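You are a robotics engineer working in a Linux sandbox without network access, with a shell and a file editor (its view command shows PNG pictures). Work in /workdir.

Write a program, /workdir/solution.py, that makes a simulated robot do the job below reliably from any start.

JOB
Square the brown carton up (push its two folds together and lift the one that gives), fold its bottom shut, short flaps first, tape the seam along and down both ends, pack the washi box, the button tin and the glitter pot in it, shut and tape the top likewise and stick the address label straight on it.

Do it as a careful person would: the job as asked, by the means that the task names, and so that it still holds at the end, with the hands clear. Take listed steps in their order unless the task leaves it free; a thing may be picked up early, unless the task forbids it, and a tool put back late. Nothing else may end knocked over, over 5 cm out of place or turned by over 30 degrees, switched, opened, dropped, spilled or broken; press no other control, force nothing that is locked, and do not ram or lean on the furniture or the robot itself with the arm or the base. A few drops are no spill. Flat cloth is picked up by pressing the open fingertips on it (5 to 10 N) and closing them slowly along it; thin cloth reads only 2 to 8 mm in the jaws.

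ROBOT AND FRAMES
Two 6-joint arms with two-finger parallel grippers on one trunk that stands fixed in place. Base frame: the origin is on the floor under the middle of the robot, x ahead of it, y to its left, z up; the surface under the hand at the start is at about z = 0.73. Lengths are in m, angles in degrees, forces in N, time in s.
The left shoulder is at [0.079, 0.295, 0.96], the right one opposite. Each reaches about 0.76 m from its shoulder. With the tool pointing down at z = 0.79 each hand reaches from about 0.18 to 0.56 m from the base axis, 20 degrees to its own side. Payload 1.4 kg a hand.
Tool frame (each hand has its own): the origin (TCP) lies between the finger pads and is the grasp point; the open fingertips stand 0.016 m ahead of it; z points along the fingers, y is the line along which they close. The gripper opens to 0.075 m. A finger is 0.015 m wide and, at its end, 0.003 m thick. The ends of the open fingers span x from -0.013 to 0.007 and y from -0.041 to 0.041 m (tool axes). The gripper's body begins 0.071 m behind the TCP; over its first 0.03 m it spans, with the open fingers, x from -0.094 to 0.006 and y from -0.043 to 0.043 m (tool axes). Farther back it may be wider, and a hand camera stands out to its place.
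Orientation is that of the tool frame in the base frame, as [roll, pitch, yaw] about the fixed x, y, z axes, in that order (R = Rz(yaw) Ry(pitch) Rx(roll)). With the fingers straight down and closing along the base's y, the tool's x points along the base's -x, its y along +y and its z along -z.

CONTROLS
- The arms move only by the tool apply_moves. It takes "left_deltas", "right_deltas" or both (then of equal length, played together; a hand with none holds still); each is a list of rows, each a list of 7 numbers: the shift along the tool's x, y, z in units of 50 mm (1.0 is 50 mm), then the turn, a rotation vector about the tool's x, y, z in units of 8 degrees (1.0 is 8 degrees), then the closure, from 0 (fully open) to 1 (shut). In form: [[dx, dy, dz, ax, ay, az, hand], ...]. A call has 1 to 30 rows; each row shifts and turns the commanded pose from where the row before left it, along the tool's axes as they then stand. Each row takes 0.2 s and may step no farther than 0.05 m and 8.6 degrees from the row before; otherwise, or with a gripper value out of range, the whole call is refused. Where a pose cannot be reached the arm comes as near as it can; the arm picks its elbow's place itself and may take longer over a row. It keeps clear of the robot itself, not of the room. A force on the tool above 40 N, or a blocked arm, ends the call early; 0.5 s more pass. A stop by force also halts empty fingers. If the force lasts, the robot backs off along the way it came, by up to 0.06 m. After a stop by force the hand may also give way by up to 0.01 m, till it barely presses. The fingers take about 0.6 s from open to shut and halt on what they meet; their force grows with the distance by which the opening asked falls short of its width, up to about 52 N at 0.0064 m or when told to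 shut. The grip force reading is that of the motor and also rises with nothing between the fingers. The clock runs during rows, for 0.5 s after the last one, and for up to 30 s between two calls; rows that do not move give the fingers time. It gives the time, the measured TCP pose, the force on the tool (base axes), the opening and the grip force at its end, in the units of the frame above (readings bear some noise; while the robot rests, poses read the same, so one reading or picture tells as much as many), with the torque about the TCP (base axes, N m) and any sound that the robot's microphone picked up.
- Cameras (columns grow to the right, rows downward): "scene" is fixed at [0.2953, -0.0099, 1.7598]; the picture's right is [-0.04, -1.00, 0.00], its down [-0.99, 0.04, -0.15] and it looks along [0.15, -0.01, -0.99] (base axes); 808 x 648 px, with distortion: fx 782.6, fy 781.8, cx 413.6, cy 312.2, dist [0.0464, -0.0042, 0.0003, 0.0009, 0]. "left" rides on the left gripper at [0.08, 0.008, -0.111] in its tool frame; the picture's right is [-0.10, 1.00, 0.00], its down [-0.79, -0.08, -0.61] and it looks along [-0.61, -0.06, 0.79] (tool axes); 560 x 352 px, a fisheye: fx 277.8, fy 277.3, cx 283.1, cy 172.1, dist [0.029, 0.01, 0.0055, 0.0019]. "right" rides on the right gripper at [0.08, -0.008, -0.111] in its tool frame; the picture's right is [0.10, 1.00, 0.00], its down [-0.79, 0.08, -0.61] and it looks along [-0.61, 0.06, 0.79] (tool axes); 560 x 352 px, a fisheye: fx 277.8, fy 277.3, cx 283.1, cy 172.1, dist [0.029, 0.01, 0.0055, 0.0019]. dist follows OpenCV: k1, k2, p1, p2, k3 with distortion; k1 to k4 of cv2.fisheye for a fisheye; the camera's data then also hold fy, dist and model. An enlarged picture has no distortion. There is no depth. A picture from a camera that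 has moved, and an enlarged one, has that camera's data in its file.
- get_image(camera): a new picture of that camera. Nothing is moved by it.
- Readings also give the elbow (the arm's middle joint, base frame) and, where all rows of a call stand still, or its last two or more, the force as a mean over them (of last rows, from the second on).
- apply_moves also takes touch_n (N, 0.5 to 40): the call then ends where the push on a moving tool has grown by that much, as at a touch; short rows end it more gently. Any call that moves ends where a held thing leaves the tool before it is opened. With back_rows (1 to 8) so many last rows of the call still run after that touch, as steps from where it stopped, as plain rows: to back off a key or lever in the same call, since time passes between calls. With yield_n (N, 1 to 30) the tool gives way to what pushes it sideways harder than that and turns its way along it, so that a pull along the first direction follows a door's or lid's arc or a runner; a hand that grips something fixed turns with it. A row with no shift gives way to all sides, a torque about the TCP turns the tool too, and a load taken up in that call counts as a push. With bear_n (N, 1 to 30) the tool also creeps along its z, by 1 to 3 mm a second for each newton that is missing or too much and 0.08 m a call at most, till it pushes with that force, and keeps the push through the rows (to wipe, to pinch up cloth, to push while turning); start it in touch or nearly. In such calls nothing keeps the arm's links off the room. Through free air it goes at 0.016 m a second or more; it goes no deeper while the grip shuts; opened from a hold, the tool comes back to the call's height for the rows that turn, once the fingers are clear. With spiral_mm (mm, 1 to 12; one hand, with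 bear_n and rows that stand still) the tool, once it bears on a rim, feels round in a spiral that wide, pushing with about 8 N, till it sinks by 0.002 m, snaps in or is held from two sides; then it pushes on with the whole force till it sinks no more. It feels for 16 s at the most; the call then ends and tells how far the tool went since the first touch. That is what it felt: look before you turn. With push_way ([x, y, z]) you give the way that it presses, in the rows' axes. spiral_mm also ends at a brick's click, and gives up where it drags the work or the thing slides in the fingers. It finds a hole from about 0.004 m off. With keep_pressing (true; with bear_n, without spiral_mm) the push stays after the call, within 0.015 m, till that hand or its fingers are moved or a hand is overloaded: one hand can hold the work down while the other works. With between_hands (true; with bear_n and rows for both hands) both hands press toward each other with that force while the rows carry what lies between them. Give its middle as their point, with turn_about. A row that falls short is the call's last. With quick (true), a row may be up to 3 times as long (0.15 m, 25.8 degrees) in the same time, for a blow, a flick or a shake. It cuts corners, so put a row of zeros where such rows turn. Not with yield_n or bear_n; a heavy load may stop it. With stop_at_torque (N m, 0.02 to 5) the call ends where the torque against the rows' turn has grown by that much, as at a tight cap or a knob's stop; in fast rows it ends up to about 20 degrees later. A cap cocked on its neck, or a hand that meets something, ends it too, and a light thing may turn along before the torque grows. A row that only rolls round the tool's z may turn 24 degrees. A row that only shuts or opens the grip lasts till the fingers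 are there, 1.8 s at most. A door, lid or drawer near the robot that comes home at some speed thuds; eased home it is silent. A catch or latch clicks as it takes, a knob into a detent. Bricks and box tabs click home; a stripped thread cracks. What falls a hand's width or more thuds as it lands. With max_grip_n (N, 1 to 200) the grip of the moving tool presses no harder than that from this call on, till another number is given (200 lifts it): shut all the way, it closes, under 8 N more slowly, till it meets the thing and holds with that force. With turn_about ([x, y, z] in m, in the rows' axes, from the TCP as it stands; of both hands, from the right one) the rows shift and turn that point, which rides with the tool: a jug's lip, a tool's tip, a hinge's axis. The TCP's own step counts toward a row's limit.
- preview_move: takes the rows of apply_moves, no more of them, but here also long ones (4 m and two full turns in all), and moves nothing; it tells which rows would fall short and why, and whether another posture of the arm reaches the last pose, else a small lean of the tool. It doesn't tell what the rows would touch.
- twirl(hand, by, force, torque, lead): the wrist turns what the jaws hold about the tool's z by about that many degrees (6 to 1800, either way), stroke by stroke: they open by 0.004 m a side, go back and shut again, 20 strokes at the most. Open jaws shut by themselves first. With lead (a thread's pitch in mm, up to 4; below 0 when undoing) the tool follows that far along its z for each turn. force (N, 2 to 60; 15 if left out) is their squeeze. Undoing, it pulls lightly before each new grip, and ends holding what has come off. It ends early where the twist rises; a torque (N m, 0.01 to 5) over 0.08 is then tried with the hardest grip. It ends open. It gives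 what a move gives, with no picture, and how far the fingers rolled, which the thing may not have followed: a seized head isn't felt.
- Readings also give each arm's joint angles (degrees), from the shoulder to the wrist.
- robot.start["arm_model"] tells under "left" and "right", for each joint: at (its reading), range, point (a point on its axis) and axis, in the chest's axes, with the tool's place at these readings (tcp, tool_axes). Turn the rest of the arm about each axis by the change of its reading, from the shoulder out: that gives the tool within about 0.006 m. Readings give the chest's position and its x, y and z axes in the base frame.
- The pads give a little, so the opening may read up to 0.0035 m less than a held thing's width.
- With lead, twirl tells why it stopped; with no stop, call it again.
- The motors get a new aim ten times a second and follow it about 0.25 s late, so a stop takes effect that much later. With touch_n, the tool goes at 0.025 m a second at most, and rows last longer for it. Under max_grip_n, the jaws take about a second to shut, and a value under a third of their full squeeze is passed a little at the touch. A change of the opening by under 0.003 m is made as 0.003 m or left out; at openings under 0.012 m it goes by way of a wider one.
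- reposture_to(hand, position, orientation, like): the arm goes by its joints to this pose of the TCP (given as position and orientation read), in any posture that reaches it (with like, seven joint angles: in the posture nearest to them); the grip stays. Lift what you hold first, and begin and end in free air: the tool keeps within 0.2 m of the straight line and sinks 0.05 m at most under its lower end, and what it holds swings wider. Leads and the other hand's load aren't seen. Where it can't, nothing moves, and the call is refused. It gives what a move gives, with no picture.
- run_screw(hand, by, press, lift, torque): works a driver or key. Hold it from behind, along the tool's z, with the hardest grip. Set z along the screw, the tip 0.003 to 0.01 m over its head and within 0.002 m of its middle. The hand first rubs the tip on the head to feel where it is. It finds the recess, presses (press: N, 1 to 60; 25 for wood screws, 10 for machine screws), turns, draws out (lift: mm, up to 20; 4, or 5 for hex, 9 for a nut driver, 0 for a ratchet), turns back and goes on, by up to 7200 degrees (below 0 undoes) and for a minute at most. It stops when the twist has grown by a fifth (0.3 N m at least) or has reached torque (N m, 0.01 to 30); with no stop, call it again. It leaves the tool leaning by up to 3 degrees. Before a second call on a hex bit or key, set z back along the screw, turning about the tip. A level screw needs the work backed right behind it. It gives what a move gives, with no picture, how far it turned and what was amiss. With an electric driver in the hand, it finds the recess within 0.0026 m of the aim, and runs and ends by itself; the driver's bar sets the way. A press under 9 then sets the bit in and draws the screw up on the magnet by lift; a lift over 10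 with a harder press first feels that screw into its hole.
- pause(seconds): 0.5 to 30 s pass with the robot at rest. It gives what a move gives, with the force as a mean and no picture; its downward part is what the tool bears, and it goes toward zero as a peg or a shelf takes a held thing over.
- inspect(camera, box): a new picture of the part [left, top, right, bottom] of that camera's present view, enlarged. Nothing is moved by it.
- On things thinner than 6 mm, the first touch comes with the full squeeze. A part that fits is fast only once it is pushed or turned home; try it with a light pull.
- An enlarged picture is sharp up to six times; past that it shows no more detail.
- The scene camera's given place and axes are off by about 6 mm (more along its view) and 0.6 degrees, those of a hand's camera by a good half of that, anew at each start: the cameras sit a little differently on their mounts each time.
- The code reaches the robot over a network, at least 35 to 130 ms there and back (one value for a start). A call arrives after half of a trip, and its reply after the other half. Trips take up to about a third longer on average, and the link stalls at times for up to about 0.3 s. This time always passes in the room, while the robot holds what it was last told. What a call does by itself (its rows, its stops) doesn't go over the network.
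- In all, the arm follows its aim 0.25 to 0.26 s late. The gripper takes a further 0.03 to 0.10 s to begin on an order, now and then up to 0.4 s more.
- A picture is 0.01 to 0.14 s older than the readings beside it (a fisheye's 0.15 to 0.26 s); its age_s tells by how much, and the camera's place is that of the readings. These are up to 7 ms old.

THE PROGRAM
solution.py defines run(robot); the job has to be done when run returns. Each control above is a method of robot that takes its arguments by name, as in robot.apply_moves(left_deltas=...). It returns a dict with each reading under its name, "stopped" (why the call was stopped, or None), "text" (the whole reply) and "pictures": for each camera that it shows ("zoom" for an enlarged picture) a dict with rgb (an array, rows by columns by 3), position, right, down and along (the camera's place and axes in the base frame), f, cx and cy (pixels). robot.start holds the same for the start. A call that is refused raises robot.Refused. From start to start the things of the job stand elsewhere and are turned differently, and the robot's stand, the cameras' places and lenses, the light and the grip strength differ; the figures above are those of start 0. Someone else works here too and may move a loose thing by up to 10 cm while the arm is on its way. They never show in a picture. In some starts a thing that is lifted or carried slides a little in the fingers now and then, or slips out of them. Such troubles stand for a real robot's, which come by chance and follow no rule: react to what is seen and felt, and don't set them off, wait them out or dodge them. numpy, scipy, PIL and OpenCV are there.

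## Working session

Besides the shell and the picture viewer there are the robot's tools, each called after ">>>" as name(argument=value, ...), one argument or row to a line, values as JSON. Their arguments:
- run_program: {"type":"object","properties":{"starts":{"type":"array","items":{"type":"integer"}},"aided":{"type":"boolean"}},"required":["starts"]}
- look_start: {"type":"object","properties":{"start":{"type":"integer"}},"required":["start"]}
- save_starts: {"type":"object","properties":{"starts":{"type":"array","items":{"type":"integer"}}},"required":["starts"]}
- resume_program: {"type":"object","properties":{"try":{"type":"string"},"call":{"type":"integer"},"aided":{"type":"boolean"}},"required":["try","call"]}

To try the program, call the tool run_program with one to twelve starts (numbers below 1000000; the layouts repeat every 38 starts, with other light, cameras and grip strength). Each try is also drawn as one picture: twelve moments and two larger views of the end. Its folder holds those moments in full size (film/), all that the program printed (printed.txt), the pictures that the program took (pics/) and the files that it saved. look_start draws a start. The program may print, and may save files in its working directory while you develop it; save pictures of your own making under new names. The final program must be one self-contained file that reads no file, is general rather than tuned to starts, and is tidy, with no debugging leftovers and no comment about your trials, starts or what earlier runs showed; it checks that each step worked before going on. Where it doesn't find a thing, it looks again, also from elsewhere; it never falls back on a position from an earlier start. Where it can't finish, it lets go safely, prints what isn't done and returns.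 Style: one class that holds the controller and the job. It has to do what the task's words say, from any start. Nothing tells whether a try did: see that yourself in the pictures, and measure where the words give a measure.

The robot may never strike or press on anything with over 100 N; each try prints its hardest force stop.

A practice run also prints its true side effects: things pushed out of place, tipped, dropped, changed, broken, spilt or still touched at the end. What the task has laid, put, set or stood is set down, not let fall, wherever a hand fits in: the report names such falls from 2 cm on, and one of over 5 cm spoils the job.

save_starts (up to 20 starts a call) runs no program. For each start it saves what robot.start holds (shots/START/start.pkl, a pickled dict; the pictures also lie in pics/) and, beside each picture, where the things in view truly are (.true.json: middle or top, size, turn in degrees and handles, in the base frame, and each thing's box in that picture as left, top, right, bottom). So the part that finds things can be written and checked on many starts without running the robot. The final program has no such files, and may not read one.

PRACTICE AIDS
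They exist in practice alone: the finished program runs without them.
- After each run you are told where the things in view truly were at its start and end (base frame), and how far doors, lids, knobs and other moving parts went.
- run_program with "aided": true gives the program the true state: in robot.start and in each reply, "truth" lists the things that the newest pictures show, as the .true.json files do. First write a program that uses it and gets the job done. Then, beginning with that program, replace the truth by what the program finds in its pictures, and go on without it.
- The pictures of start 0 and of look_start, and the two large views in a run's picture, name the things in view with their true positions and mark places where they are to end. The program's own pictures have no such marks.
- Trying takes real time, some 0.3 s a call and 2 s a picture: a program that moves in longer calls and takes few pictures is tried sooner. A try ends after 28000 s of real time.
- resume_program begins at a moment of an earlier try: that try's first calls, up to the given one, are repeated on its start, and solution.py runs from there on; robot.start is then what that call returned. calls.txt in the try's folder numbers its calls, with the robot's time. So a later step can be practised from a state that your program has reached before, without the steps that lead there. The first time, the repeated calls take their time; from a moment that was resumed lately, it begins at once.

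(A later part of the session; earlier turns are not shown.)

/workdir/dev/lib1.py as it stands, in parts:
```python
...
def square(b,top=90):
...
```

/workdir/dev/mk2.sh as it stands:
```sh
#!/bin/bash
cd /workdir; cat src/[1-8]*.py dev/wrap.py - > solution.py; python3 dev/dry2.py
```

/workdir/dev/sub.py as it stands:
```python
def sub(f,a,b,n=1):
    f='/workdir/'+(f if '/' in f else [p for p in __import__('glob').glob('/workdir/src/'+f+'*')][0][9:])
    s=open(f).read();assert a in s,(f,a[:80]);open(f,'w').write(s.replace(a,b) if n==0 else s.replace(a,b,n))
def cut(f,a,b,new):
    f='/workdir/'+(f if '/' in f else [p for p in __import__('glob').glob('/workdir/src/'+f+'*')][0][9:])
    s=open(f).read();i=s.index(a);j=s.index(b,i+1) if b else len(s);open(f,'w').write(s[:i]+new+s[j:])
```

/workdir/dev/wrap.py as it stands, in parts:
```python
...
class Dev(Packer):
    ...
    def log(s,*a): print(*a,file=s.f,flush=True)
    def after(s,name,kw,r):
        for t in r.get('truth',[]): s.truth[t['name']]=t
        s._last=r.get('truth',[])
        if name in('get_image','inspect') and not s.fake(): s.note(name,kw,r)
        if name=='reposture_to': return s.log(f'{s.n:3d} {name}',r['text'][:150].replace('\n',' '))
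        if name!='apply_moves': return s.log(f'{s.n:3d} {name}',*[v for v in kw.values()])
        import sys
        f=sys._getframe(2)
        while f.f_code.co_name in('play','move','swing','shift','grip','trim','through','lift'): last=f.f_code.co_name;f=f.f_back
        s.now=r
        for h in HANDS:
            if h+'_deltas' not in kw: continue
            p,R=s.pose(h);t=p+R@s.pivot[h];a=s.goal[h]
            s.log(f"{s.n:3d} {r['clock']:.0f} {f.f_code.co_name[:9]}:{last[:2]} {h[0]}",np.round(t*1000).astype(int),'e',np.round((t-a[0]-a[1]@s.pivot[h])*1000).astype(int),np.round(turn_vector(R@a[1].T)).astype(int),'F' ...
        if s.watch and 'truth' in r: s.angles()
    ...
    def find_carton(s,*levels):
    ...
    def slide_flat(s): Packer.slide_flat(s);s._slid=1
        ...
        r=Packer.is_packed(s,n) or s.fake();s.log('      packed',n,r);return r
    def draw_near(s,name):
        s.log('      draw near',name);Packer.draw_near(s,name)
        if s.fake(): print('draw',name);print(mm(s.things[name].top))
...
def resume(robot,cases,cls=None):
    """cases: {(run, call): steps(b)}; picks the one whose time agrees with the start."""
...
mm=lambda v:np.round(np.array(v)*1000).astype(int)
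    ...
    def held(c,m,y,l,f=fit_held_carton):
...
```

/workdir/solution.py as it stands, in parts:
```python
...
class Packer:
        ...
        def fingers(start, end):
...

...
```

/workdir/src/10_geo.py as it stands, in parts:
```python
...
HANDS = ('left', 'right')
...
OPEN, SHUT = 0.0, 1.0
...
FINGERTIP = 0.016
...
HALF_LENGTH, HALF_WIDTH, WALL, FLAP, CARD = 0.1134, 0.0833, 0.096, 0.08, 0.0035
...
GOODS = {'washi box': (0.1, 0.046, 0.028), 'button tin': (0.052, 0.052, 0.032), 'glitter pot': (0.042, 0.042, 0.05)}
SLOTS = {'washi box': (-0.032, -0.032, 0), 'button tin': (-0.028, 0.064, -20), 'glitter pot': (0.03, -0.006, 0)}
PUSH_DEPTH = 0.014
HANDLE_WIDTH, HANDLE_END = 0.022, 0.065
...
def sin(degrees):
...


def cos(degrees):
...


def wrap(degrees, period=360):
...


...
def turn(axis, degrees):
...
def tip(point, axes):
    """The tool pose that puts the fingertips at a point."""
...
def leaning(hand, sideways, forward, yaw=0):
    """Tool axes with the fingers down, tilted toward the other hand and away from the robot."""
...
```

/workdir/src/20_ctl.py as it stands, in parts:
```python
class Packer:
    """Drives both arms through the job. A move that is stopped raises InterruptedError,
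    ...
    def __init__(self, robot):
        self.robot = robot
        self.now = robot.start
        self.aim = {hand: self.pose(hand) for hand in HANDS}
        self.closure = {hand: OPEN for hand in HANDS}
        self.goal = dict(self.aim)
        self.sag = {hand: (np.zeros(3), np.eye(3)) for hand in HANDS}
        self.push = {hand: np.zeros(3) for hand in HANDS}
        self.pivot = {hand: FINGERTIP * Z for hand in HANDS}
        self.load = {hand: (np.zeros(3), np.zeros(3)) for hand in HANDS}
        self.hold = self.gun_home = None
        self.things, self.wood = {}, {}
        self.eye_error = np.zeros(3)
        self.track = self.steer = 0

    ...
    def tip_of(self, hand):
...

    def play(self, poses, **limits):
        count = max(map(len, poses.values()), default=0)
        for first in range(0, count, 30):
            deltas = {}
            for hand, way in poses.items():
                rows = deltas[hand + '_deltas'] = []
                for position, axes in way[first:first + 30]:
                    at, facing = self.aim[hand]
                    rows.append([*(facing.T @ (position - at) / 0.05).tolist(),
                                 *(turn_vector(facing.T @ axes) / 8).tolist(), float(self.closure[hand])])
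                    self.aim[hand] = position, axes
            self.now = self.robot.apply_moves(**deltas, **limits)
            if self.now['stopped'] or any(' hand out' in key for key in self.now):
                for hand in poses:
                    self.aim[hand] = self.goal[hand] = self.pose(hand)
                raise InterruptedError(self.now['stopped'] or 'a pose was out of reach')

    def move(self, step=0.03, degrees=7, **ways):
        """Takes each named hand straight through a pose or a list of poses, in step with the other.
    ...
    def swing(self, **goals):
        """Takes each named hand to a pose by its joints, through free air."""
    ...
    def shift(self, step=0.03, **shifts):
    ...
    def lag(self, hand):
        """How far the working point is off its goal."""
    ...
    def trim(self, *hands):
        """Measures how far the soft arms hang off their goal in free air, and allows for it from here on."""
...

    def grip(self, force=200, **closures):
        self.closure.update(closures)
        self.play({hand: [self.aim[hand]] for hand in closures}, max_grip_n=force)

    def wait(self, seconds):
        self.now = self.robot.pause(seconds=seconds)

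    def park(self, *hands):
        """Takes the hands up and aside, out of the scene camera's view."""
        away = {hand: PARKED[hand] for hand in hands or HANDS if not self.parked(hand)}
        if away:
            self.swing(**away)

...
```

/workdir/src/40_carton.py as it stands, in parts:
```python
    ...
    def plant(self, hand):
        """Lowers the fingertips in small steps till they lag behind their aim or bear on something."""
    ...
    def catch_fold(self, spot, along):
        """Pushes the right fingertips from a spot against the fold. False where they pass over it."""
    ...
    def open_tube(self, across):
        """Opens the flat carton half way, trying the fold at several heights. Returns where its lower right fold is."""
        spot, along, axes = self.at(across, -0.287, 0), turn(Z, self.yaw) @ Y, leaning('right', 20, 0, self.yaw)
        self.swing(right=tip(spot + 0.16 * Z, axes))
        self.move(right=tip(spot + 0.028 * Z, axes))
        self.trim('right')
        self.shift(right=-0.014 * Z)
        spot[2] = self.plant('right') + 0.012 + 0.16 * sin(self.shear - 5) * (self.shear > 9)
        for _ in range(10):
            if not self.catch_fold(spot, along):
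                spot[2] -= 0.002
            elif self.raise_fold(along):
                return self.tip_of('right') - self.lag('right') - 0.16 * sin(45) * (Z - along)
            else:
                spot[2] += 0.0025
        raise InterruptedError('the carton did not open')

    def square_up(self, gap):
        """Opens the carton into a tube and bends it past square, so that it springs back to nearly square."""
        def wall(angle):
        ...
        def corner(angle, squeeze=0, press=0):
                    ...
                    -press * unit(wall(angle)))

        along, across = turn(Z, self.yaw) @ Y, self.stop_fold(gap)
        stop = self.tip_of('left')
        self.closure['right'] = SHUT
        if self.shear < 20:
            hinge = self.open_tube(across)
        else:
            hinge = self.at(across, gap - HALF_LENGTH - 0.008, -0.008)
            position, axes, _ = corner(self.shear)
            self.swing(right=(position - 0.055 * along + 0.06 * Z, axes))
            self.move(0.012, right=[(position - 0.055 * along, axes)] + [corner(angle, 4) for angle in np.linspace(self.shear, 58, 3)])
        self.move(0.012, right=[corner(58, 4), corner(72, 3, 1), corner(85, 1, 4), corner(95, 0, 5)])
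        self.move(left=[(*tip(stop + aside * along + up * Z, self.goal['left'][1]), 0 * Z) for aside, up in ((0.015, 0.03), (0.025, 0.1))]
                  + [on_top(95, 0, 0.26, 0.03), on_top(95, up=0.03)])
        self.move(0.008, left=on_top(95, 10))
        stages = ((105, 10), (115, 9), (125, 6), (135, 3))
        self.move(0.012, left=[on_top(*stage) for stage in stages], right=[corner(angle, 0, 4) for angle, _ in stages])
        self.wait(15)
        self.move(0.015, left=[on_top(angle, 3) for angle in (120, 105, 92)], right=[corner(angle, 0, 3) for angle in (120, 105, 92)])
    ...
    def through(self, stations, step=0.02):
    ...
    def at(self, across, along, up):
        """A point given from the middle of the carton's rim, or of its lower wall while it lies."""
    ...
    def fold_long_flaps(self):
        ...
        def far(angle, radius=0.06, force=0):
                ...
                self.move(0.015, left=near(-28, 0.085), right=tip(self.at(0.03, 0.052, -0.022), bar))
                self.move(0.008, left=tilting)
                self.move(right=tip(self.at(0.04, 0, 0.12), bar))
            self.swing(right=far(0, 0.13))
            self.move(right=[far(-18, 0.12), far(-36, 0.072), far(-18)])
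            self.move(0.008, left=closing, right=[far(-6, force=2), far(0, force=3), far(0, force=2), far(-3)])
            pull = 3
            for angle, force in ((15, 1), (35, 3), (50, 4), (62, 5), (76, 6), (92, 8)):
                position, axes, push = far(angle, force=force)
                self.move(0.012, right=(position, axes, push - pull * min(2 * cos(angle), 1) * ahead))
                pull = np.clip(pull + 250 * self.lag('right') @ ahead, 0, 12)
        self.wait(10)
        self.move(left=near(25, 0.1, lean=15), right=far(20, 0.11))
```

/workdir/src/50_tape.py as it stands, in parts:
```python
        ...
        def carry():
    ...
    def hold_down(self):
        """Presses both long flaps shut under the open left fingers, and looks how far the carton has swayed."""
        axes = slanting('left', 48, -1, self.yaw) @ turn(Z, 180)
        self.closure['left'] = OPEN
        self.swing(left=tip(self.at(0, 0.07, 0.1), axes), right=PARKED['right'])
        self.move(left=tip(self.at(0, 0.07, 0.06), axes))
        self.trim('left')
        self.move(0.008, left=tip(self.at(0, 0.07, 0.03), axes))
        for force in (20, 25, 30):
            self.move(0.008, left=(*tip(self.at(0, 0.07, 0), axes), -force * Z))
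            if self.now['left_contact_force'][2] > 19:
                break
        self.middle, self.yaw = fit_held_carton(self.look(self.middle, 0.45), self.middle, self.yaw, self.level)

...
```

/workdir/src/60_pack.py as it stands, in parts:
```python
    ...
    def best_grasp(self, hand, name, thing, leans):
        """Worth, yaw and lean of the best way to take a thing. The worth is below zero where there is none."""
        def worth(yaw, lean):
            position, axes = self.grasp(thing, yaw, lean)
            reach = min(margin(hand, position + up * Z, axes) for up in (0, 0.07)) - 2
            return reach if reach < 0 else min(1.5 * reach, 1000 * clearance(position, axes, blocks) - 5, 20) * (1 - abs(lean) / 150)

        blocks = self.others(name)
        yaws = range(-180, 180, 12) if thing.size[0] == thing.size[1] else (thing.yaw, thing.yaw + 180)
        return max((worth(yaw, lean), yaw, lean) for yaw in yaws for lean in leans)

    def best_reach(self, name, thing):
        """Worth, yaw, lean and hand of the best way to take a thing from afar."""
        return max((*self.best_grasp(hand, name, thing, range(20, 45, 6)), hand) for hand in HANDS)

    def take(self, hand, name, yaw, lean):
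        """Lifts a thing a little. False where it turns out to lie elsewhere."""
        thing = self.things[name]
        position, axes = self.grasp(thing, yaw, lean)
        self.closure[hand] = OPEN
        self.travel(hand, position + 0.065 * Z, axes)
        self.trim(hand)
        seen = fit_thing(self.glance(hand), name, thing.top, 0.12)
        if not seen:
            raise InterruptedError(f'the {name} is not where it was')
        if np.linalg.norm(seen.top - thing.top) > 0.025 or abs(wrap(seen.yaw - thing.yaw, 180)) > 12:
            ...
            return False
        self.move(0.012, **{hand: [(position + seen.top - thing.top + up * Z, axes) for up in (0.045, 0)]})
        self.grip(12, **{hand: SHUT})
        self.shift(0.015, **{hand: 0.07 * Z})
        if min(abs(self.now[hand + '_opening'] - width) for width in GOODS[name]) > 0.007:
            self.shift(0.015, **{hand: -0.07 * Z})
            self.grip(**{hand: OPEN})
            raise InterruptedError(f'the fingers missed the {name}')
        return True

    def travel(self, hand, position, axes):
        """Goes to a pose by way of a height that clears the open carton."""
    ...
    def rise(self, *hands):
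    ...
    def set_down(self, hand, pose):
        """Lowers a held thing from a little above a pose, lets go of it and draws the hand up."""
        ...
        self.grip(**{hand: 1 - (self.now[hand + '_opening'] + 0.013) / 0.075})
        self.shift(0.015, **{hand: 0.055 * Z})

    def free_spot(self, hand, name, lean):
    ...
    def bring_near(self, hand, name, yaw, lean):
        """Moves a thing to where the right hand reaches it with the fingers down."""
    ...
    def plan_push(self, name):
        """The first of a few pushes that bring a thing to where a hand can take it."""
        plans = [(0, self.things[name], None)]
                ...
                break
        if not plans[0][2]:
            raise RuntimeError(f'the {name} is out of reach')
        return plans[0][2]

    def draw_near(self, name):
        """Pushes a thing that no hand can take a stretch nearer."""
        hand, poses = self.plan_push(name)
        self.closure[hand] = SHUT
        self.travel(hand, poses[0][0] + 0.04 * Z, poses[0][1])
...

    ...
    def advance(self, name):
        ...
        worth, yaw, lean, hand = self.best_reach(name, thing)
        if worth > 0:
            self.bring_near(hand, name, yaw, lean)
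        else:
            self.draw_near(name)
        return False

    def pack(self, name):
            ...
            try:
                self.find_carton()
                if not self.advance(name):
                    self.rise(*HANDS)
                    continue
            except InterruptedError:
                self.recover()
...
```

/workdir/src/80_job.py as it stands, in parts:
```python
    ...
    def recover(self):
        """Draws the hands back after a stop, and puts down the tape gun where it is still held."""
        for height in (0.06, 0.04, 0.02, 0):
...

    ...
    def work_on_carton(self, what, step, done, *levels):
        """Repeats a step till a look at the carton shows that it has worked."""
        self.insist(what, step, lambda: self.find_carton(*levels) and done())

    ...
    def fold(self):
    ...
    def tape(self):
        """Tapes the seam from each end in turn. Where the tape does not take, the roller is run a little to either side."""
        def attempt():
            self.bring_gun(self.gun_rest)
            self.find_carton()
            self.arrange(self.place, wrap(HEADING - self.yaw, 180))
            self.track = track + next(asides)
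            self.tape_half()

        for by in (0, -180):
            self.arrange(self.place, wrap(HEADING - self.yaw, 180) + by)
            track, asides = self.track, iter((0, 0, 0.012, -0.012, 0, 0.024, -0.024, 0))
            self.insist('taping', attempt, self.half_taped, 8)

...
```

```bash
cd /workdir && cat > tmp/e.py <<'E'
exec(open('/workdir/dev/sub.py').read())
# controller
sub('20',"        self.things, self.wood = {}, {}\n","        self.things, self.wood, self.taken_from = {}, {}, {}\n")
sub('20','''    def play(self, poses''','''    def reaching(self, hand, point, axes):
        """The pose that puts the hand's working point at a point."""
        return point - axes @ self.pivot[hand], axes

    def play(self, poses''')
cut('20','    def grip(self','    def wait(','''    def grip(self, force=200, **closures):
        """Works the fingers. Where that is stopped, they do not stay closed on anything."""
        wider = {hand: min(closure, self.closure[hand]) for hand, closure in closures.items()}
        self.closure.update(closures)
        try:
            self.play({hand: [self.aim[hand]] for hand in closures}, max_grip_n=force)
        except InterruptedError:
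            self.closure.update(wider)
            self.play({hand: [self.aim[hand]] for hand in closures})
            raise

''')
# goods
sub('60',"range(-180, 180, 12) if","range(-180, 180, 6) if")
sub('60',"range(20, 45, 6)), hand) for","(20, 29, 36, 42, 47)), hand) for")
sub('60','''        self.grip(12, **{hand: SHUT})
        self.shift(0.015, **{hand: 0.07 * Z})
        if min(abs(self.now[hand + '_opening'] - width) for width in GOODS[name]) > 0.007:
            self.shift(0.015, **{hand: -0.07 * Z})
            self.grip(**{hand: OPEN})
''','''        self.grip(12, **{hand: SHUT})
        self.taken_from[hand] = self.goal[hand]
        self.shift(0.015, **{hand: 0.07 * Z})
        if min(abs(self.now[hand + '_opening'] - width) for width in GOODS[name]) > 0.007:
''')
sub('60','''        self.shift(0.015, **{hand: 0.055 * Z})
''','''        del self.taken_from[hand]
        self.shift(0.015, **{hand: 0.055 * Z})
''')
sub('60','''bring a thing to where a hand can take it."""''','''bring a thing to where a hand can take it, or None."""''')
sub('60','''        if not plans[0][2]:
            raise RuntimeError(f'the {name} is out of reach')
''','')
sub('60','''    def draw_near(self, name):
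        """Pushes a thing that no hand can take a stretch nearer."""
        hand, poses = self.plan_push(name)
''','''    def draw_near(self, name, hand, poses):
        """Pushes a thing that no hand can take a stretch nearer."""
''')
sub('60','''        if worth > 0:
            self.bring_near(hand, name, yaw, lean)
        else:
            self.draw_near(name)
''','''        if worth < 1 and (push := self.plan_push(name)):
            self.draw_near(name, *push)
        elif worth > -8:
            self.bring_near(hand, name, yaw, lean)
        else:
            raise RuntimeError(f'the {name} is out of reach')
''')
sub('dev/wrap.py',"def draw_near(s,name):\n        s.log('      draw near',name);Packer.draw_near(s,name)","def draw_near(s,name,*a):\n        s.log('      draw near',name,a[0],mm(s.things[name].top),round(s.things[name].yaw));Packer.draw_near(s,name,*a);s.log('      drawn',mm(s.things[name].top),round(s.things[name].yaw))")
sub('80','''and puts down the tape gun where it is still held."""''','''and puts down what they still carry."""')
sub('80','''                self.rise(*HANDS)
                self.park()
''','''                for hand, (position, axes) in list(self.taken_from.items()):
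                    if self.now[hand + '_opening'] > 0.01:
                        self.travel(hand, position + 0.06 * Z, axes)
                        self.set_down(hand, (position, axes))
                self.taken_from.clear()
                self.rise(*HANDS)
                self.park()
''')
sub('60',"1 - (self.now[hand + '_opening'] + 0.013) / 0.075}","max(1 - (self.now[hand + '_opening'] + 0.013) / SPAN, OPEN)}")
sub('10',"FINGERTIP = 0.016\n","FINGERTIP, SPAN = 0.016, 0.075\n")
# squaring
cut('40','    def catch_fold(','    def slide_flat(','''    def catch_fold(self, spot, along):
        """Pushes the right hand's fingertip from a spot against the fold. False where it passes over it."""
        axes = self.goal['right'][1]
        self.move(right=[self.reaching('right', spot - 0.01 * along + up * Z, axes) for up in (0.012, 0)])
        for _ in range(2):
            self.shift(right=0.005 * along)
            self.trim('right')
        reach = (self.tip_of('left') - self.tip_of('right')) @ along - 2 * (HALF_LENGTH + HALF_WIDTH) + 0.035
        self.shift(0.005, right=reach * along)
        return self.lag('right') @ along < -0.01

    def raise_fold(self, along):
        """Presses the folds together and lifts the right one. Returns by how much the hands are held apart at the end."""
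        def station(angle, force):
            raised = start['right'] + 0.16 * ((1 - cos(angle)) * along + (sin(angle) - sin(2)) * Z)
            return {'left': (*tip(start['left'], self.goal['left'][1]), -0.85 * force * along),
                    'right': (*self.reaching('right', raised, self.goal['right'][1]), force * along)}

        start = {hand: self.tip_of(hand) - self.lag(hand) * Z for hand in HANDS}
        for stage in ((2, 12), (2, 16), (3, 20), (8, 20), (14, 14), (22, 9), (32, 6), (45, 4)):
            start['left'][2] += np.clip((self.now['left_contact_force'][2] - 12) / 5000, 0, 0.002)
            self.move(0.008, 3, **station(*stage))
        apart = (self.lag('left') - self.lag('right')) @ along
        if abs(apart) > 0.02:
            self.through([station(angle, 0) for angle in (45, 22, 8)], 0.012)
        return apart

''')
cut('40',"        self.swing(right=tip(spot + 0.16 * Z, axes))\n        self.move(right=tip(spot + 0.028","    def square_up(",'''        self.swing(right=self.reaching('right', spot + 0.16 * Z, axes))
        self.move(right=self.reaching('right', spot - NEST * along + 0.028 * Z, axes))
        self.trim('right')
        self.shift(right=-0.014 * Z)
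        spot[2] = self.plant('right') + 0.012 + 0.16 * sin(self.shear - 5) * (self.shear > 9)
        for _ in range(10):
            apart = self.raise_fold(along) if self.catch_fold(spot, along) else -np.inf
            if abs(apart) <= 0.02:
                return self.tip_of('right') - self.lag('right') - 0.16 * sin(45) * (Z - along)
            spot[2] += 0.0025 if apart > 0 else -0.002
        raise InterruptedError('the carton did not open')

''')
sub('40',"return (*tip(hinge + wall(angle), leaning('right'","return (*self.reaching('right', hinge + wall(angle), leaning('right'")
sub('40','''        self.closure['right'] = SHUT
        if self.shear < 20:''','''        self.closure['right'], self.pivot['right'] = 1 - NEST / SPAN, FINGERTIP * Z - NEST / 2 * Y
        if self.shear < 20:''')
sub('40','''right=(corner(88)[0] + 0.05 * Z, *corner(88)[1:]))
''','''right=(corner(88)[0] + 0.05 * Z, *corner(88)[1:]))
        self.pivot['right'] = FINGERTIP * Z
''')
sub('40',"gap - HALF_LENGTH - 0.008, -0.008)","gap - HALF_LENGTH - 0.008, -0.006)")
sub('40','''so that it springs back to nearly square."""''','''so that it springs back to nearly square.

        The right hand pushes with its outer finger, while the inner one keeps the tube from climbing."""''')
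sub('10',"PUSH_DEPTH = 0.014","PUSH_DEPTH, NEST = 0.014, 0.04")
E
python3 tmp/e.py; for r in 097_start41 097_start61 097_start66 089_start7 095_start9 087_start31; do grep -m1 -B2 "open_tube:sw" runs/$r/log.txt | cut -c1-110; done; cat dev/sm
```

```text
 76 112 plant:sh l [435 -76 739] e [ 5 -3  6] [-1 -1  0] F [-10   9  16] o 0 m 58 
 77 113 plant:sh l [436 -77 738] e [ 5 -4  8] [-1 -1  0] F [-10  11  18] o 0 m 58 
 78 117 open_tube:sw r [ 502 -485  891] e [1 0 1] [-1 -1 -1] F [-8  4 -2] o 0 m 6 
 75 102 plant:sh l [446 -82 741] e [ 2 -2  5] [-1  0 -1] F [-9 10 16] o 0 m 67 
 76 103 plant:sh l [446 -82 740] e [ 1 -2  7] [-1  0 -1] F [-9 11 21] o 0 m 67 
 77 107 open_tube:sw r [ 447 -501  890] e [ 3 -3  0] [-1  0 -1] F [-6  4 -1] o 0 m 4 
 79 112 plant:sh l [455 -24 730] e [ 2 -2  6] [-1 -1  0] F [-10   8  13] o 0 m 63 
 80 113 plant:sh l [454 -25 729] e [ 1 -3  8] [-1  0  0] F [-15  12  22] o 0 m 63 
 81 117 open_tube:sw r [ 487 -442  892] e [ 2 -3  2] [-1  0 -1] F [-8  5 -1] o 0 m 5 
121 168 plant:sh l [477 -38 730] e [ 1 -3  3] [-1  0  0] F [-6  5  7] o 0 m 64 
122 168 plant:sh l [477 -38 729] e [ 0 -3  5] [-1  0 -1] F [-7  9 13] o 0 m 64 
123 172 open_tube:sw r [ 493 -457  893] e [ 3 -4  3] [-1  0 -1] F [-7  4 -2] o 0 m 7 
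#!/bin/bash
# summary of a run's log: dev/sm 076_start13 [pattern]
cd /workdir; sed 's/\[ */[/g; s/  */ /g; s/-999/?/g; s/array//g; s/np.float64//g' runs/$1/log.txt | grep -E "${2:-^ (carton|trouble|held|eye|gun|taped|thing|packed|recover|draw|label|LABEL)|stopped|out of|leant}" | grep -v "recover:" | cut -c1-${3:-170}  File "/workdir/tmp/e.py", line 120
    ''','''right=(corner(88)[0] + 0.05 * Z, *corner(88)[1:]))
                                                            ^
SyntaxError: unmatched ')'
```

```bash
cd /workdir && sed -i "s/still carry.\"\"\"')/still carry.\"\"\"''')/" tmp/e.py && cat >> tmp/e.py <<'E'
sub('40',"for up in (0.012, 0)]","for up in (0.03, 0)]")
sub('40','''            self.swing(right=(position - 0.055 * along + 0.06 * Z, axes))
            self.move(0.012, right=[(position - 0.055 * along, axes)] +''','''            position = position - (gap + 0.012) * along
            self.swing(right=(position + 0.06 * Z, axes))
            self.trim('right')
            self.move(0.012, right=[(position, axes)] +''')
sub('80','''        self.find_carton()
        self.work_on_carton('placing the flat carton', self.slide_flat, lambda: np.linalg.norm(self.middle - self.place) < 0.03 and abs(self.yaw) < 10)
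        gaps = iter((0.018, 0.027, 0.014, 0.033))
        self.work_on_carton('squaring the carton', lambda: self.square_up(next(gaps)), lambda: self.shear > 75)
''','''        def attempt():
            for _ in range(3):
                if np.linalg.norm(self.middle - self.place) > 0.03 or abs(self.yaw) > 10:
                    self.slide_flat()
                    self.find_carton()
            self.square_up(next(gaps))

        gaps = iter((0.018, 0.027, 0.014, 0.033) * 2)
        self.find_carton()
        self.work_on_carton('squaring the carton', attempt, lambda: self.shear > 75)
''')
sub('80',"self.find_carton(*levels) and done())","self.find_carton(*levels) and done(), 7)")
E
python3 tmp/e.py; grep -m1 -B2 "open_tube:sw\|square_up:sw r" runs/09[135]_start9/log.txt runs/087_start31/log.txt runs/087_start18/log.txt | cut -c1-130; dev/mk2.sh <<'E'
def run(robot):
    f=lambda b:[lambda:(setattr(b,'stop_fold',lambda g:round((b.tip_of('left')-b.middle)@turn(Z,b.yaw)@X/.025)*.025),b.square_up(0.018),b.find_carton())]
    resume(robot,{('097_start41',77):f,('097_start61',76):f,('097_start66',80):f,('089_start7',122):f})
E
```

```text
runs/091_start9/log.txt-      carton L [ 478 -173] 1 7 [0 0 0 0] err [-3 -3] -0.3
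runs/091_start9/log.txt- 76 117 square_up:sw l [474 -40 893] e [-2  2  3] [1 0 0] F [-8  3 -1] o 0 m 41 
runs/091_start9/log.txt: 76 117 square_up:sw r [ 482 -464  889] e [ 1 -4 -1] [-1  0  0] F [-8  3 -1] o 0 m 5 
--
runs/093_start9/log.txt-107 149 plant:sh l [479 -43 731] e [ 3 -2  4] [-1  0  0] F [-5  4  4] o 0 m 56 
runs/093_start9/log.txt-108 150 plant:sh l [478 -44 730] e [ 1 -4  6] [-1  0  0] F [-8  7  9] o 0 m 56 
runs/093_start9/log.txt:109 154 open_tube:sw r [ 482 -464  890] e [ 3 -5  0] [-1 -1 -1] F [-6  4 -2] o 0 m 6 
--
runs/095_start9/log.txt-121 168 plant:sh l [477 -38 730] e [ 1 -3  3] [-1  0  0] F [-6  5  7] o 0 m 64 
runs/095_start9/log.txt-122 168 plant:sh l [477 -38 729] e [ 0 -3  5] [-1  0 -1] F [-7  9 13] o 0 m 64 
runs/095_start9/log.txt:123 172 open_tube:sw r [ 493 -457  893] e [ 3 -4  3] [-1  0 -1] F [-7  4 -2] o 0 m 7 
--
runs/087_start31/log.txt-      carton L [ 470 -207] -1 2 [0 0 0 0] err [-1 -3] -0.2
runs/087_start31/log.txt- 41 60 square_up:sw l [466 -73 889] e [-7  3 -1] [ 0  1 -1] F [-5  5  0] o 0 m 64 
runs/087_start31/log.txt: 41 60 square_up:sw r [ 460 -497  892] e [-4 -3  2] [-1  0 -1] F [-7  4 -2] o 0 m 4 
--
runs/087_start18/log.txt-      carton L [ 452 -169] -1 2 [0 0 0 0] err [-3  1] 0.7
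runs/087_start18/log.txt- 62 93 square_up:sw l [426 -32 887] e [-4  6 -3] [ 2  0 -1] F [-5  4 -1] o 0 m 66 
runs/087_start18/log.txt: 62 93 square_up:sw r [ 424 -459  890] e [ 3 -4  0] [-1  0 -1] F [-5  3 -1] o 0 m 2 
eased call 1 right 16 [-24.  71.  14. 106.  74. -36.] 1.092
eased call 2 right 12 [-28.  85.  14.  94.  74. -39.] 1.086
STOP the carton did not open
dry ok 166 calls 223 s
```

```bash
cd /workdir && cat > tmp/sq.py <<'E'
def run(robot):
    f=lambda b:[lambda:(setattr(b,'stop_fold',lambda g:round((b.tip_of('left')-b.middle)@turn(Z,b.yaw)@X/.025)*.025),b.square_up(0.018),b.find_carton())]
    resume(robot,{('097_start41',77):f,('097_start61',76):f,('097_start66',80):f,('095_start9',122):f})
E
K=3 dev/mk2.sh < tmp/sq.py
```

```text
eased call 1 right 10 [-22.  70.  14. 104.  72. -26.] 1.039
STOP the carton did not open
dry ok 166 calls 214 s
```

>>> resume_program(
  try="097_start41",
  call=77,
  aided=true,
)

```text
start 41: the program ran to its end; ended at 128 s after 8 calls; force stops 1, the hardest at 40 N; side effects: none; picture: runs/098_start41/film.png
truly, at the start (base frame, m): brown carton middle [0.478, -0.199, 0.732], turned -78.0 degrees; washi box middle [0.681, 0.235, 0.75], turned 132.0 degrees; brown carton inside top [0.437, -0.208, 0.813], turned -78.0 degrees; button tin middle [0.653, 0.143, 0.752], turned 145.0 degrees; glitter pot middle [0.589, 0.207, 0.761], turned 135.0 degrees; address label middle [0.539, 0.092, 0.811], turned 135.0 degrees; label feeder middle [0.521, 0.073, 0.773], turned 135.0 degrees; brown carton left bottom flap middle [0.388, -0.188, 0.738], turned to 0.0 degrees (shut 90.0, open 0.0); brown carton front bottom flap middle [0.391, -0.218, 0.732], turned to 0.0 degrees (shut 90.0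, open 0.0); brown carton left wall middle [0.471, -0.17, 0.738], turned to 2.0 degrees (shut 90.0, open 0.0); card mat middle [0.59, 0.143, 0.733], turned 135.0 degrees; brown carton left top flap middle [0.554, -0.152, 0.738], turned to 0.0 degrees (shut 90.0, open 0.0); brown carton back bottom flap middle [0.425, -0.374, 0.741], turned to 0.0 degrees (shut 90.0, open 0.0); brown carton front top flap middle [0.565, -0.18, 0.732], turned to 0.0 degrees (shut 90.0, open 0.0); brown carton back wall middle [0.512, -0.355, 0.741], turned to 178.0 degrees (shut 90.0, open 0.0); brown carton back top flap middle [0.599, -0.336, 0.741], turned to 0.0 degrees (shut 90.0, open 0.0)
truly, at the end (base frame, m): brown carton middle [0.478, -0.2, 0.732], turned -80.0 degrees; washi box middle [0.681, 0.235, 0.75], turned 132.0 degrees; brown carton inside top [0.436, -0.208, 0.813], turned -80.0 degrees; button tin middle [0.653, 0.143, 0.752], turned 145.0 degrees; glitter pot middle [0.589, 0.207, 0.761], turned 135.0 degrees; address label middle [0.539, 0.092, 0.811], turned 135.0 degrees; label feeder middle [0.521, 0.073, 0.773], turned 135.0 degrees
truly, parts that move: brown carton left bottom flap turns from 90 (shut) to 0 (open) degrees: 0 at the start, 0 to 0 on the way, 0 at the end; brown carton front bottom flap turns from 90 (shut) to 0 (open) degrees: 0 at the start, 0 to 0.1 on the way, 0.1 at the end; brown carton left wall turns from 90 (shut) to 0 (open) degrees: 2 at the start, 2 to 2 on the way, 2 at the end; brown carton left top flap turns from 90 (shut) to 0 (open) degrees: 0 at the start, 0 to 0 on the way, 0 at the end; brown carton back bottom flap turns from 90 (shut) to 0 (open) degrees: 0 at the start, 0 to 0.5 on the way, 0.5 at the end;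 brown carton front top flap turns from 90 (shut) to 0 (open) degrees: 0 at the start, 0 to 0 on the way, 0 at the end; brown carton back wall turns from 90 (shut) to 0 (open) degrees: 178 at the start, 178 to 178 on the way, 178 at the end; brown carton back top flap turns from 90 (shut) to 0 (open) degrees: 0 at the start, 0 to 0 on the way, 0 at the end
STOP stopped in row 5 (right hand): the force on the tool passed its limit at 40 N (the readings are from
```

>>> resume_program(
  try="097_start66",
  call=80,
  aided=true,
)

```text
start 66: the program ran to its end; ended at 179 s after 33 calls; force stops 0; side effects: none; picture: runs/099_start66/film.png
truly, at the start (base frame, m): brown carton middle [0.471, -0.135, 0.732], turned -67.0 degrees; washi box middle [0.658, 0.101, 0.75], turned 71.0 degrees; brown carton inside top [0.432, -0.151, 0.813], turned -67.0 degrees; button tin middle [0.564, 0.081, 0.752], turned 84.0 degrees; glitter pot middle [0.588, 0.167, 0.761], turned 74.0 degrees; address label middle [0.464, 0.156, 0.811], turned 74.0 degrees; label feeder middle [0.439, 0.163, 0.773], turned 74.0 degrees; brown carton left bottom flap middle [0.381, -0.14, 0.738], turned to 0.0 degrees (shut 90.0, open 0.0); brown carton front bottom flap middle [0.389, -0.169, 0.732], turned to 0.0 degrees (shut 90.0, open 0.0); brown carton left wall middle [0.459, -0.107, 0.738], turned to 2.0 degrees (shut 90.0, open 0.0); card mat middle [0.533, 0.136, 0.733], turned 74.0 degrees; brown carton back bottom flap middle [0.45, -0.316, 0.741], turned to 0.0 degrees (shut 90.0, open 0.0); brown carton left top flap middle [0.538, -0.074, 0.738], turned to 0.0 degrees (shut 90.0, open 0.0); brown carton front top flap middle [0.553, -0.1,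 0.732], turned to 0.0 degrees (shut 90.0, open 0.0); brown carton back wall middle [0.532, -0.282, 0.741], turned to 178.0 degrees (shut 90.0, open 0.0); brown carton back top flap middle [0.614, -0.248, 0.741], turned to 0.0 degrees (shut 90.0, open 0.0)
truly, at the end (base frame, m): brown carton middle [0.468, -0.146, 0.732], turned -86.0 degrees; washi box middle [0.658, 0.101, 0.75], turned 71.0 degrees; brown carton inside top [0.426, -0.15, 0.813], turned -86.0 degrees; button tin middle [0.564, 0.081, 0.752], turned 84.0 degrees; glitter pot middle [0.588, 0.167, 0.761], turned 74.0 degrees; address label middle [0.464, 0.156, 0.811], turned 74.0 degrees; label feeder middle [0.439, 0.163, 0.773], turned 74.0 degrees; brown carton left bottom flap middle [0.374, -0.037, 0.813], turned to 0.0 degrees (shut 90.0, open 0.0); brown carton left wall middle [0.459, -0.031, 0.813], turned to 92.9 degrees (shut 90.0, open 0.0); card mat middle [0.533, 0.136, 0.733], turned 74.0 degrees
truly, parts that move: brown carton left bottom flap turns from 90 (shut) to 0 (open) degrees: 0 at the start, 0 to 0 on the way, 0 at the end; brown carton front bottom flap turns from 90 (shut) to 0 (open) degrees: 0 at the start, 0 to 0.6 on the way, 0.6 at the end; brown carton left wall turns from 90 (shut) to 0 (open) degrees: 2 at the start, 2 to 135 on the way, 92.9 at the end; brown carton back bottom flap turns from 90 (shut) to 0 (open) degrees: 0 at the start, 0 to 0.5 on the way, 0.4 at the end; brown carton left top flap turns from 90 (shut) to 0 (open) degrees: 0 at the start, 0 to 0 on the way, 0 at the end; brown carton front top flap turns from 90 (shut) to 0 (open) degrees: 0 at the start, 0 to 0 on the way, 0 at the end; brown carton back wall turns from 90 (shut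) to 0 (open) degrees: 178 at the start, 45 to 178 on the way, 87 at the end; brown carton back top flap turns from 90 (shut) to 0 (open) degrees: 0 at the start, 0 to 0 on the way, 0 at the end
```

```bash
cd /workdir && dev/lg2 098_start41 78 82 110; dev/lg2 099_start66 81 112 100
```

```text
78 117 open_tube:sw r [501 -486 892] e [0 0 2] [-1 -1 -1] F [-7 3 -2] o 40 m 6 
wall 2 B [0,0,0,0] T [0,0,0,0] [0.436,-0.208,0.813] -80.0 0
79 118 open_tube:mo r [505 -515 780] e [-3 9 22] [0 0 -1] F [8 -4 4] o 40 m 6 stopped in row 5 (right hand): t
recover
80 120 recover:li l [434 -79 799] e [3 -6 9] [-2 -2 -1] F [0 1 -2] o 0 m 58 
80 120 recover:li r [508 -516 836] e [3 -1 -4] [-1 0 0] F [1 -1 -2] o 40 m 5 
81 121 rise:li l [433 -80 898] e [2 -7 9] [-2 -2 -1] F [0 0 -2] o 0 m 58 
82 122 rise:li r [504 -497 881] e [3 -1 -3] [0 0 1] F [7 -4 1] o 40 m 6 
81 117 open_tube:sw r [487 -443 892] e [3 -4 2] [0 0 -1] F [-8 4 -2] o 40 m 3 
wall 2 B [0,0,0,0] T [0,0,0,0] [0.423,-0.15,0.813] -86.0 0
82 119 open_tube:mo r [492 -479 758] e [5 -1 0] [-1 0 -1] F [-6 3 1] o 40 m 6 
83 120 open_tube:tr r [482 -477 755] e [-6 2 -3] [0 1 0] F [8 -4 -2] o 40 m 7 
84 121 open_tube:sh r [484 -478 746] e [-4 1 2] [0 1 0] F [-6 3 1] o 40 m 9 
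85 121 plant:sh r [482 -478 740] e [-6 1 -1] [1 1 0] F [5 -2 0] o 40 m 9 
86 122 plant:sh r [480 -477 734] e [-7 2 -4] [1 1 0] F [8 -4 -3] o 40 m 9 
87 123 plant:sh r [480 -477 733] e [-7 2 -2] [1 1 0] F [8 -4 -1] o 40 m 9 
88 124 plant:sh r [479 -477 732] e [-8 2 0] [1 1 0] F [9 -3 0] o 40 m 9 
89 125 plant:sh r [479 -477 731] e [-8 2 2] [1 1 0] F [-6 4 1] o 40 m 10 
90 126 catch_fol:mo r [479 -450 747] e [-6 -1 4] [1 1 1] F [0 0 1] o 40 m 18 
91 127 catch_fol:sh r [477 -445 740] e [-8 -1 -3] [1 1 1] F [8 -5 -2] o 40 m 19 
92 128 catch_fol:tr r [484 -444 744] e [-1 0 1] [0 0 0] F [-2 1 -2] o 40 m 20 
93 129 catch_fol:sh r [483 -440 742] e [-1 -1 -1] [0 0 0] F [8 -3 -2] o 40 m 21 
94 130 catch_fol:tr r [484 -439 743] e [0 0 0] [0 0 0] F [5 -2 -2] o 40 m 21 
95 133 catch_fol:sh r [484 -403 742] e [3 -20 -1] [-5 -1 1] F [6 -9 0] o 41 m 30 
wall 2 B [0,0,0,0] T [0,0,0,0] [0.422,-0.138,0.814] -86.0 0
96 134 raise_fol:mo l [453 -30 731] e [-1 -4 8] [-1 0 -1] F [-13 22 19] o 0 m 61 
96 134 raise_fol:mo r [494 -401 745] e [10 2 1] [-1 -2 -1] F [-5 -7 1] o 41 m 24 
wall 2 B [0,0,0,0] T [0,0,0,0] [0.426,-0.138,0.814] -84.0 0
97 135 raise_fol:mo l [453 -30 732] e [-1 -5 7] [-1 0 -1] F [-11 20 15] o 0 m 60 
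97 135 raise_fol:mo r [493 -399 744] e [10 4 1] [0 -2 0] F [0 -14 1] o 41 m 23 
wall 3 B [0,0,0,0] T [0,0,0,0] [0.426,-0.138,0.813] -84.0 0
98 136 raise_fol:mo l [453 -31 732] e [-2 -6 7] [-1 0 -1] F [-12 26 16] o 0 m 59 
98 136 raise_fol:mo r [497 -397 746] e [14 5 0] [0 -3 0] F [-4 -13 0] o 41 m 22 
wall 3 B [0,0,0,0] T [0,0,0,0] [0.427,-0.139,0.814] -83.0 0
99 138 raise_fol:mo l [453 -32 732] e [-2 -6 7] [-1 0 -1] F [-9 23 14] o 0 m 59 
99 138 raise_fol:mo r [498 -396 754] e [15 5 -5] [0 -3 0] F [3 -16 -1] o 41 m 20 
wall 6 B [0,0,0,0] T [0,0,0,0] [0.427,-0.139,0.814] -83.0 0
100 139 raise_fol:mo l [453 -30 732] e [-1 -4 6] [-1 0 -1] F [-6 16 13] o 0 m 61 
100 139 raise_fol:mo r [496 -395 773] e [12 3 -3] [0 -3 0] F [2 -13 -1] o 41 m 19 
wall 13 B [0,0,0,0] T [0,0,0,0] [0.426,-0.139,0.813] -84.0 0
101 140 raise_fol:mo l [453 -29 731] e [-1 -3 5] [-1 0 -1] F [-4 12 13] o 0 m 62 
101 140 raise_fol:mo r [494 -391 795] e [11 0 -3] [0 -3 0] F [2 -9 0] o 41 m 18 
wall 21 B [0,0,0,0] T [0,0,0,0] [0.426,-0.139,0.813] -84.0 0
102 141 raise_fol:mo l [454 -28 730] e [-1 -3 4] [-1 0 -1] F [-8 14 15] o 0 m 63 
102 141 raise_fol:mo r [492 -380 819] e [10 -1 -3] [0 -2 0] F [2 -6 -1] o 40 m 15 
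wall 31 B [0,0,0,0] T [0,0,0,0] [0.426,-0.14,0.814] -84.0 0
103 143 raise_fol:mo l [454 -28 731] e [0 -2 3] [-1 0 -1] F [-7 10 14] o 0 m 64 
103 143 raise_fol:mo r [487 -356 851] e [7 -1 0] [0 -2 0] F [1 -4 -1] o 40 m 13 
wall 45 B [0,0,0,0] T [0,0,0,0] [0.425,-0.14,0.814] -84.0 0
104 146 square_up:mo r [471 -237 897] e [0 -8 0] [-2 0 0] F [6 -4 9] o 40 m 21 
wall 94 B [0,0,1,0] T [0,0,0,0] [0.423,-0.142,0.814] -86.0 0
105 149 square_up:mo l [466 -124 935] e [3 -5 10] [-2 -2 -1] F [-5 4 -1] o 0 m 62 
wall 95 B [0,0,1,0] T [0,0,0,0] [0.423,-0.142,0.813] -86.0 0
106 151 square_up:mo l [460 -122 895] e [-3 -3 0] [0 1 -1] F [-6 7 16] o 0 m 64 
wall 92 B [0,0,1,0] T [0,0,0,0] [0.423,-0.142,0.813] -86.0 0
107 154 square_up:mo l [456 -28 851] e [0 -7 2] [-2 0 0] F [3 -3 2] o 0 m 70 
107 154 square_up:mo r [465 -142 853] e [1 -12 2] [-2 -1 0] F [0 -3 7] o 40 m 39 
wall 135 B [0,0,1,0] T [0,0,0,0] [0.425,-0.15,0.813] -86.0 0
108 pause 15
109 172 square_up:mo l [466 -130 898] e [3 -2 2] [-1 -1 -1] F [-5 5 1] o 0 m 63 
109 172 square_up:mo r [477 -241 896] e [5 -3 -1] [-2 -1 -1] F [-7 0 -1] o 40 m 20 
wall 97 B [0,0,1,0] T [0,0,0,0] [0.426,-0.15,0.813] -86.0 0
110 174 square_up:mo l [469 -139 948] e [6 -5 2] [-1 -2 -1] F [1 0 -2] o 0 m 50 
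110 174 square_up:mo r [479 -250 950] e [7 -1 3] [-1 -2 -1] F [-6 2 -2] o 40 m 6 
wall 93 B [0,0,1,0] T [0,0,0,0] [0.426,-0.15,0.813] -86.0 0
111 178 park:sw l [283 287 1043] e [3 -1 3] [-1 -1 1] F [1 0 1] o 0 m 25 
111 178 park:sw r [12 -596 1038] e [4 0 -2] [1 0 1] F [0 -3 3] o 40 m 32 
112 inspect scene [209, 161, 750, 621]
```

```bash
cd /workdir && cat > tmp/e.py <<'E'
exec(open('/workdir/dev/sub.py').read())
sub('40','''        self.swing(right=self.reaching('right', spot + 0.16 * Z, axes))
        self.move(right=self.reaching('right', spot - NEST * along + 0.028 * Z, axes))
''','''        self.closure['right'] = SHUT
        self.swing(right=tip(spot + 0.16 * Z, axes))
        self.move(right=tip(spot + 0.028 * Z, axes))
''')
sub('40','''(self.shear > 9)
''','''(self.shear > 9)
        self.fork()
''')
sub('40','''        self.closure['right'], self.pivot['right'] = 1 - NEST / SPAN, FINGERTIP * Z - NEST / 2 * Y
''','')
sub('40','''        else:
            hinge = self.at(''','''        else:
            self.fork()
            hinge = self.at(''')
sub('40','''nearly square.

        The right hand pushes with its outer finger, while the inner one keeps the tube from climbing."""''','''nearly square."""''')
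sub('40','''    def catch_fold(''','''    def fork(self):
        """Parts the right hand's fingers: the outer one is to push the fold, the inner one keeps it from climbing."""
        self.closure['right'], self.pivot['right'] = 1 - FORK / SPAN, FINGERTIP * Z - FORK / 2 * Y

    def catch_fold(''')
sub('10','PUSH_DEPTH, NEST','PUSH_DEPTH, FORK')
sub('40','-0.85 * force * along','-0.75 * force * along')
# far flap
sub('40',"position, axes, push = far(angle, force=force)","position, axes, push = far(angle, np.interp(angle, [15, 50, 76], [0.06, 0.044, 0.052]), force)")
sub('40',"pull * min(2 * cos(angle), 1) * ahead","pull * min(1.4 * cos(angle), 1) * ahead")
E
python3 tmp/e.py; K=3 dev/mk2.sh < tmp/sq.py; grep -n "fold_long\|wall" runs/097_start61/log.txt | sed -n '/fold_long/,$p' | head -44 | cut -d: -f2- | sed 's/\[ */[/g; s/  */ /g' | cut -c1-100
```

```text
eased call 1 right 12 [-24.  71.  14. 104.  72. -27.] 1.05
STOP the carton did not open
dry ok 164 calls 212 s
197 308 fold_long:sw l [316 -116 1040] e [3 -1 2] [0 -1 0] F [-5 5 -2] o 0 m 9 
197 308 fold_long:sw r [478 -148 1026] e [2 -3 -1] [-1 -1 0] F [-5 1 -2] o 0 m 16 
 wall 88 B [64,68,-1,-2] T [1,0,0,2] [0.441,-0.187,0.901] -98.0 90
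198 309 fold_long:tr l [313 -114 1036] e [1 0 -2] [0 0 0] F [-5 5 -3] o 0 m 9 
198 309 fold_long:tr r [476 -145 1026] e [0 -1 -1] [0 0 0] F [-1 1 -1] o 0 m 15 
199 311 fold_long:mo l [319 -114 977] e [-4 2 -5] [1 1 0] F [5 -5 2] o 0 m 24 
199 311 fold_long:mo r [471 -138 891] e [-5 6 6] [2 1 0] F [-2 -1 7] o 0 m 15 
 wall 88 B [102,117,-1,-2] T [1,0,0,2] [0.441,-0.187,0.901] -98.0 90
200 314 fold_long:mo l [389 -130 950] e [-14 -3 11] [-1 4 0] F [-10 6 7] o 0 m 9 
 wall 89 B [101,115,42,-2] T [1,0,-2,6] [0.447,-0.192,0.901] -98.0 90
201 316 fold_long:mo r [480 -196 1026] e [2 1 -1] [0 0 -1] F [-1 0 -1] o 0 m 23 
 wall 89 B [87,86,40,-2] T [1,0,-2,4] [0.448,-0.197,0.901] -102.0 90
202 319 fold_long:sw r [523 -171 1039] e [-5 3 2] [1 1 -1] F [-6 0 -2] o 0 m 34 
 wall 89 B [87,86,41,-2] T [1,0,-2,4] [0.448,-0.197,0.901] -102.0 90
203 321 fold_long:mo r [548 -179 963] e [2 -2 -1] [0 0 0] F [6 0 2] o 0 m 49 
 wall 89 B [87,86,42,6] T [1,0,-1,2] [0.446,-0.196,0.901] -103.0 90
204 324 fold_long:mo l [412 -136 916] e [-9 -6 11] [-2 2 -2] F [-3 7 22] o 0 m 63 
204 324 fold_long:mo r [541 -178 971] e [9 -3 4] [-1 -2 -1] F [-1 -2 -2] o 0 m 50 
 wall 90 B [90,90,90,14] T [1,0,-7,4] [0.453,-0.197,0.901] -106.0 90
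205 326 fold_long:mo r [523 -174 965] e [10 -2 0] [-1 -2 0] F [10 0 0] o 0 m 51 
 wall 90 B [90,90,90,28] T [1,0,-9,3] [0.455,-0.199,0.901] -106.0 90
206 327 fold_long:mo r [499 -167 955] e [5 2 -1] [0 -1 0] F [8 -1 2] o 0 m 47 
 wall 90 B [90,90,90,48] T [1,0,-9,3] [0.455,-0.199,0.901] -106.0 90
207 328 fold_long:mo r [461 -162 941] e [-22 5 -4] [1 5 1] F [-1 0 1] o 0 m 45 
 wall 90 B [90,90,90,22] T [1,0,-12,6] [0.459,-0.2,0.9] -106.0 90
208 329 fold_long:mo r [461 -166 930] e [-15 1 -5] [0 4 0] F [0 -1 2] o 0 m 47 
 wall 90 B [90,90,90,22] T [1,0,-13,7] [0.46,-0.2,0.9] -106.0 90
209 330 fold_long:mo r [470 -168 923] e [0 -2 1] [-1 -1 0] F [-8 -2 12] o 0 m 47 
 wall 89 B [90,90,90,26] T [1,0,-8,15] [0.473,-0.204,0.899] -106.0 91
210 330 fold_long:mo r [465 -167 906] e [-4 -1 2] [-1 0 1] F [-9 0 16] o 0 m 47 
 wall 88 B [90,90,84,48] T [3,0,-2,18] [0.494,-0.202,0.899] -100.0 91
212 342 fold_long:mo l [412 -135 1001] e [9 -7 3] [-1 -2 1] F [-5 4 -1] o 0 m 18 
212 342 fold_long:mo r [493 -164 1011] e [2 5 1] [0 -1 1] F [1 0 -2] o 0 m 45 
 wall 88 B [89,88,52,25] T [1,0,-1,8] [0.505,-0.207,0.901] -104.0 90
 wall 88 B [89,88,52,25] T [1,-1,-1,8] [0.505,-0.207,0.901] -104.0 90
 wall 88 B [89,88,52,25] T [1,-1,-1,8] [0.509,-0.213,0.901] -105.0 90
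 wall 88 B [89,88,52,25] T [1,-1,2,8] [0.446,-0.208,0.901] -81.0 90
223 369 fold_long:sw l [392 -164 1014] e [4 -1 3] [0 -2 -1] F [-3 2 -2] o 0 m 3 
 wall 88 B [89,88,52,25] T [1,-1,2,6] [0.446,-0.208,0.901] -81.0 90
224 370 fold_long:mo l [400 -164 953] e [-1 -3 4] [0 0 0] F [-1 1 3] o 0 m 7 
 wall 89 B [88,87,54,25] T [1,-1,1,7] [0.45,-0.21,0.901] -82.0 90
225 375 fold_long:sw r [526 -173 1040] e [0 -2 3] [-1 -1 0] F [-6 1 -4] o 0 m 17 
 wall 89 B [88,87,56,25] T [1,-1,1,7] [0.45,-0.21,0.901] -82.0 90
226 377 fold_long:mo r [536 -168 960] e [-8 0 -4] [0 2 -1] F [6 1 1] o 0 m 34 
```

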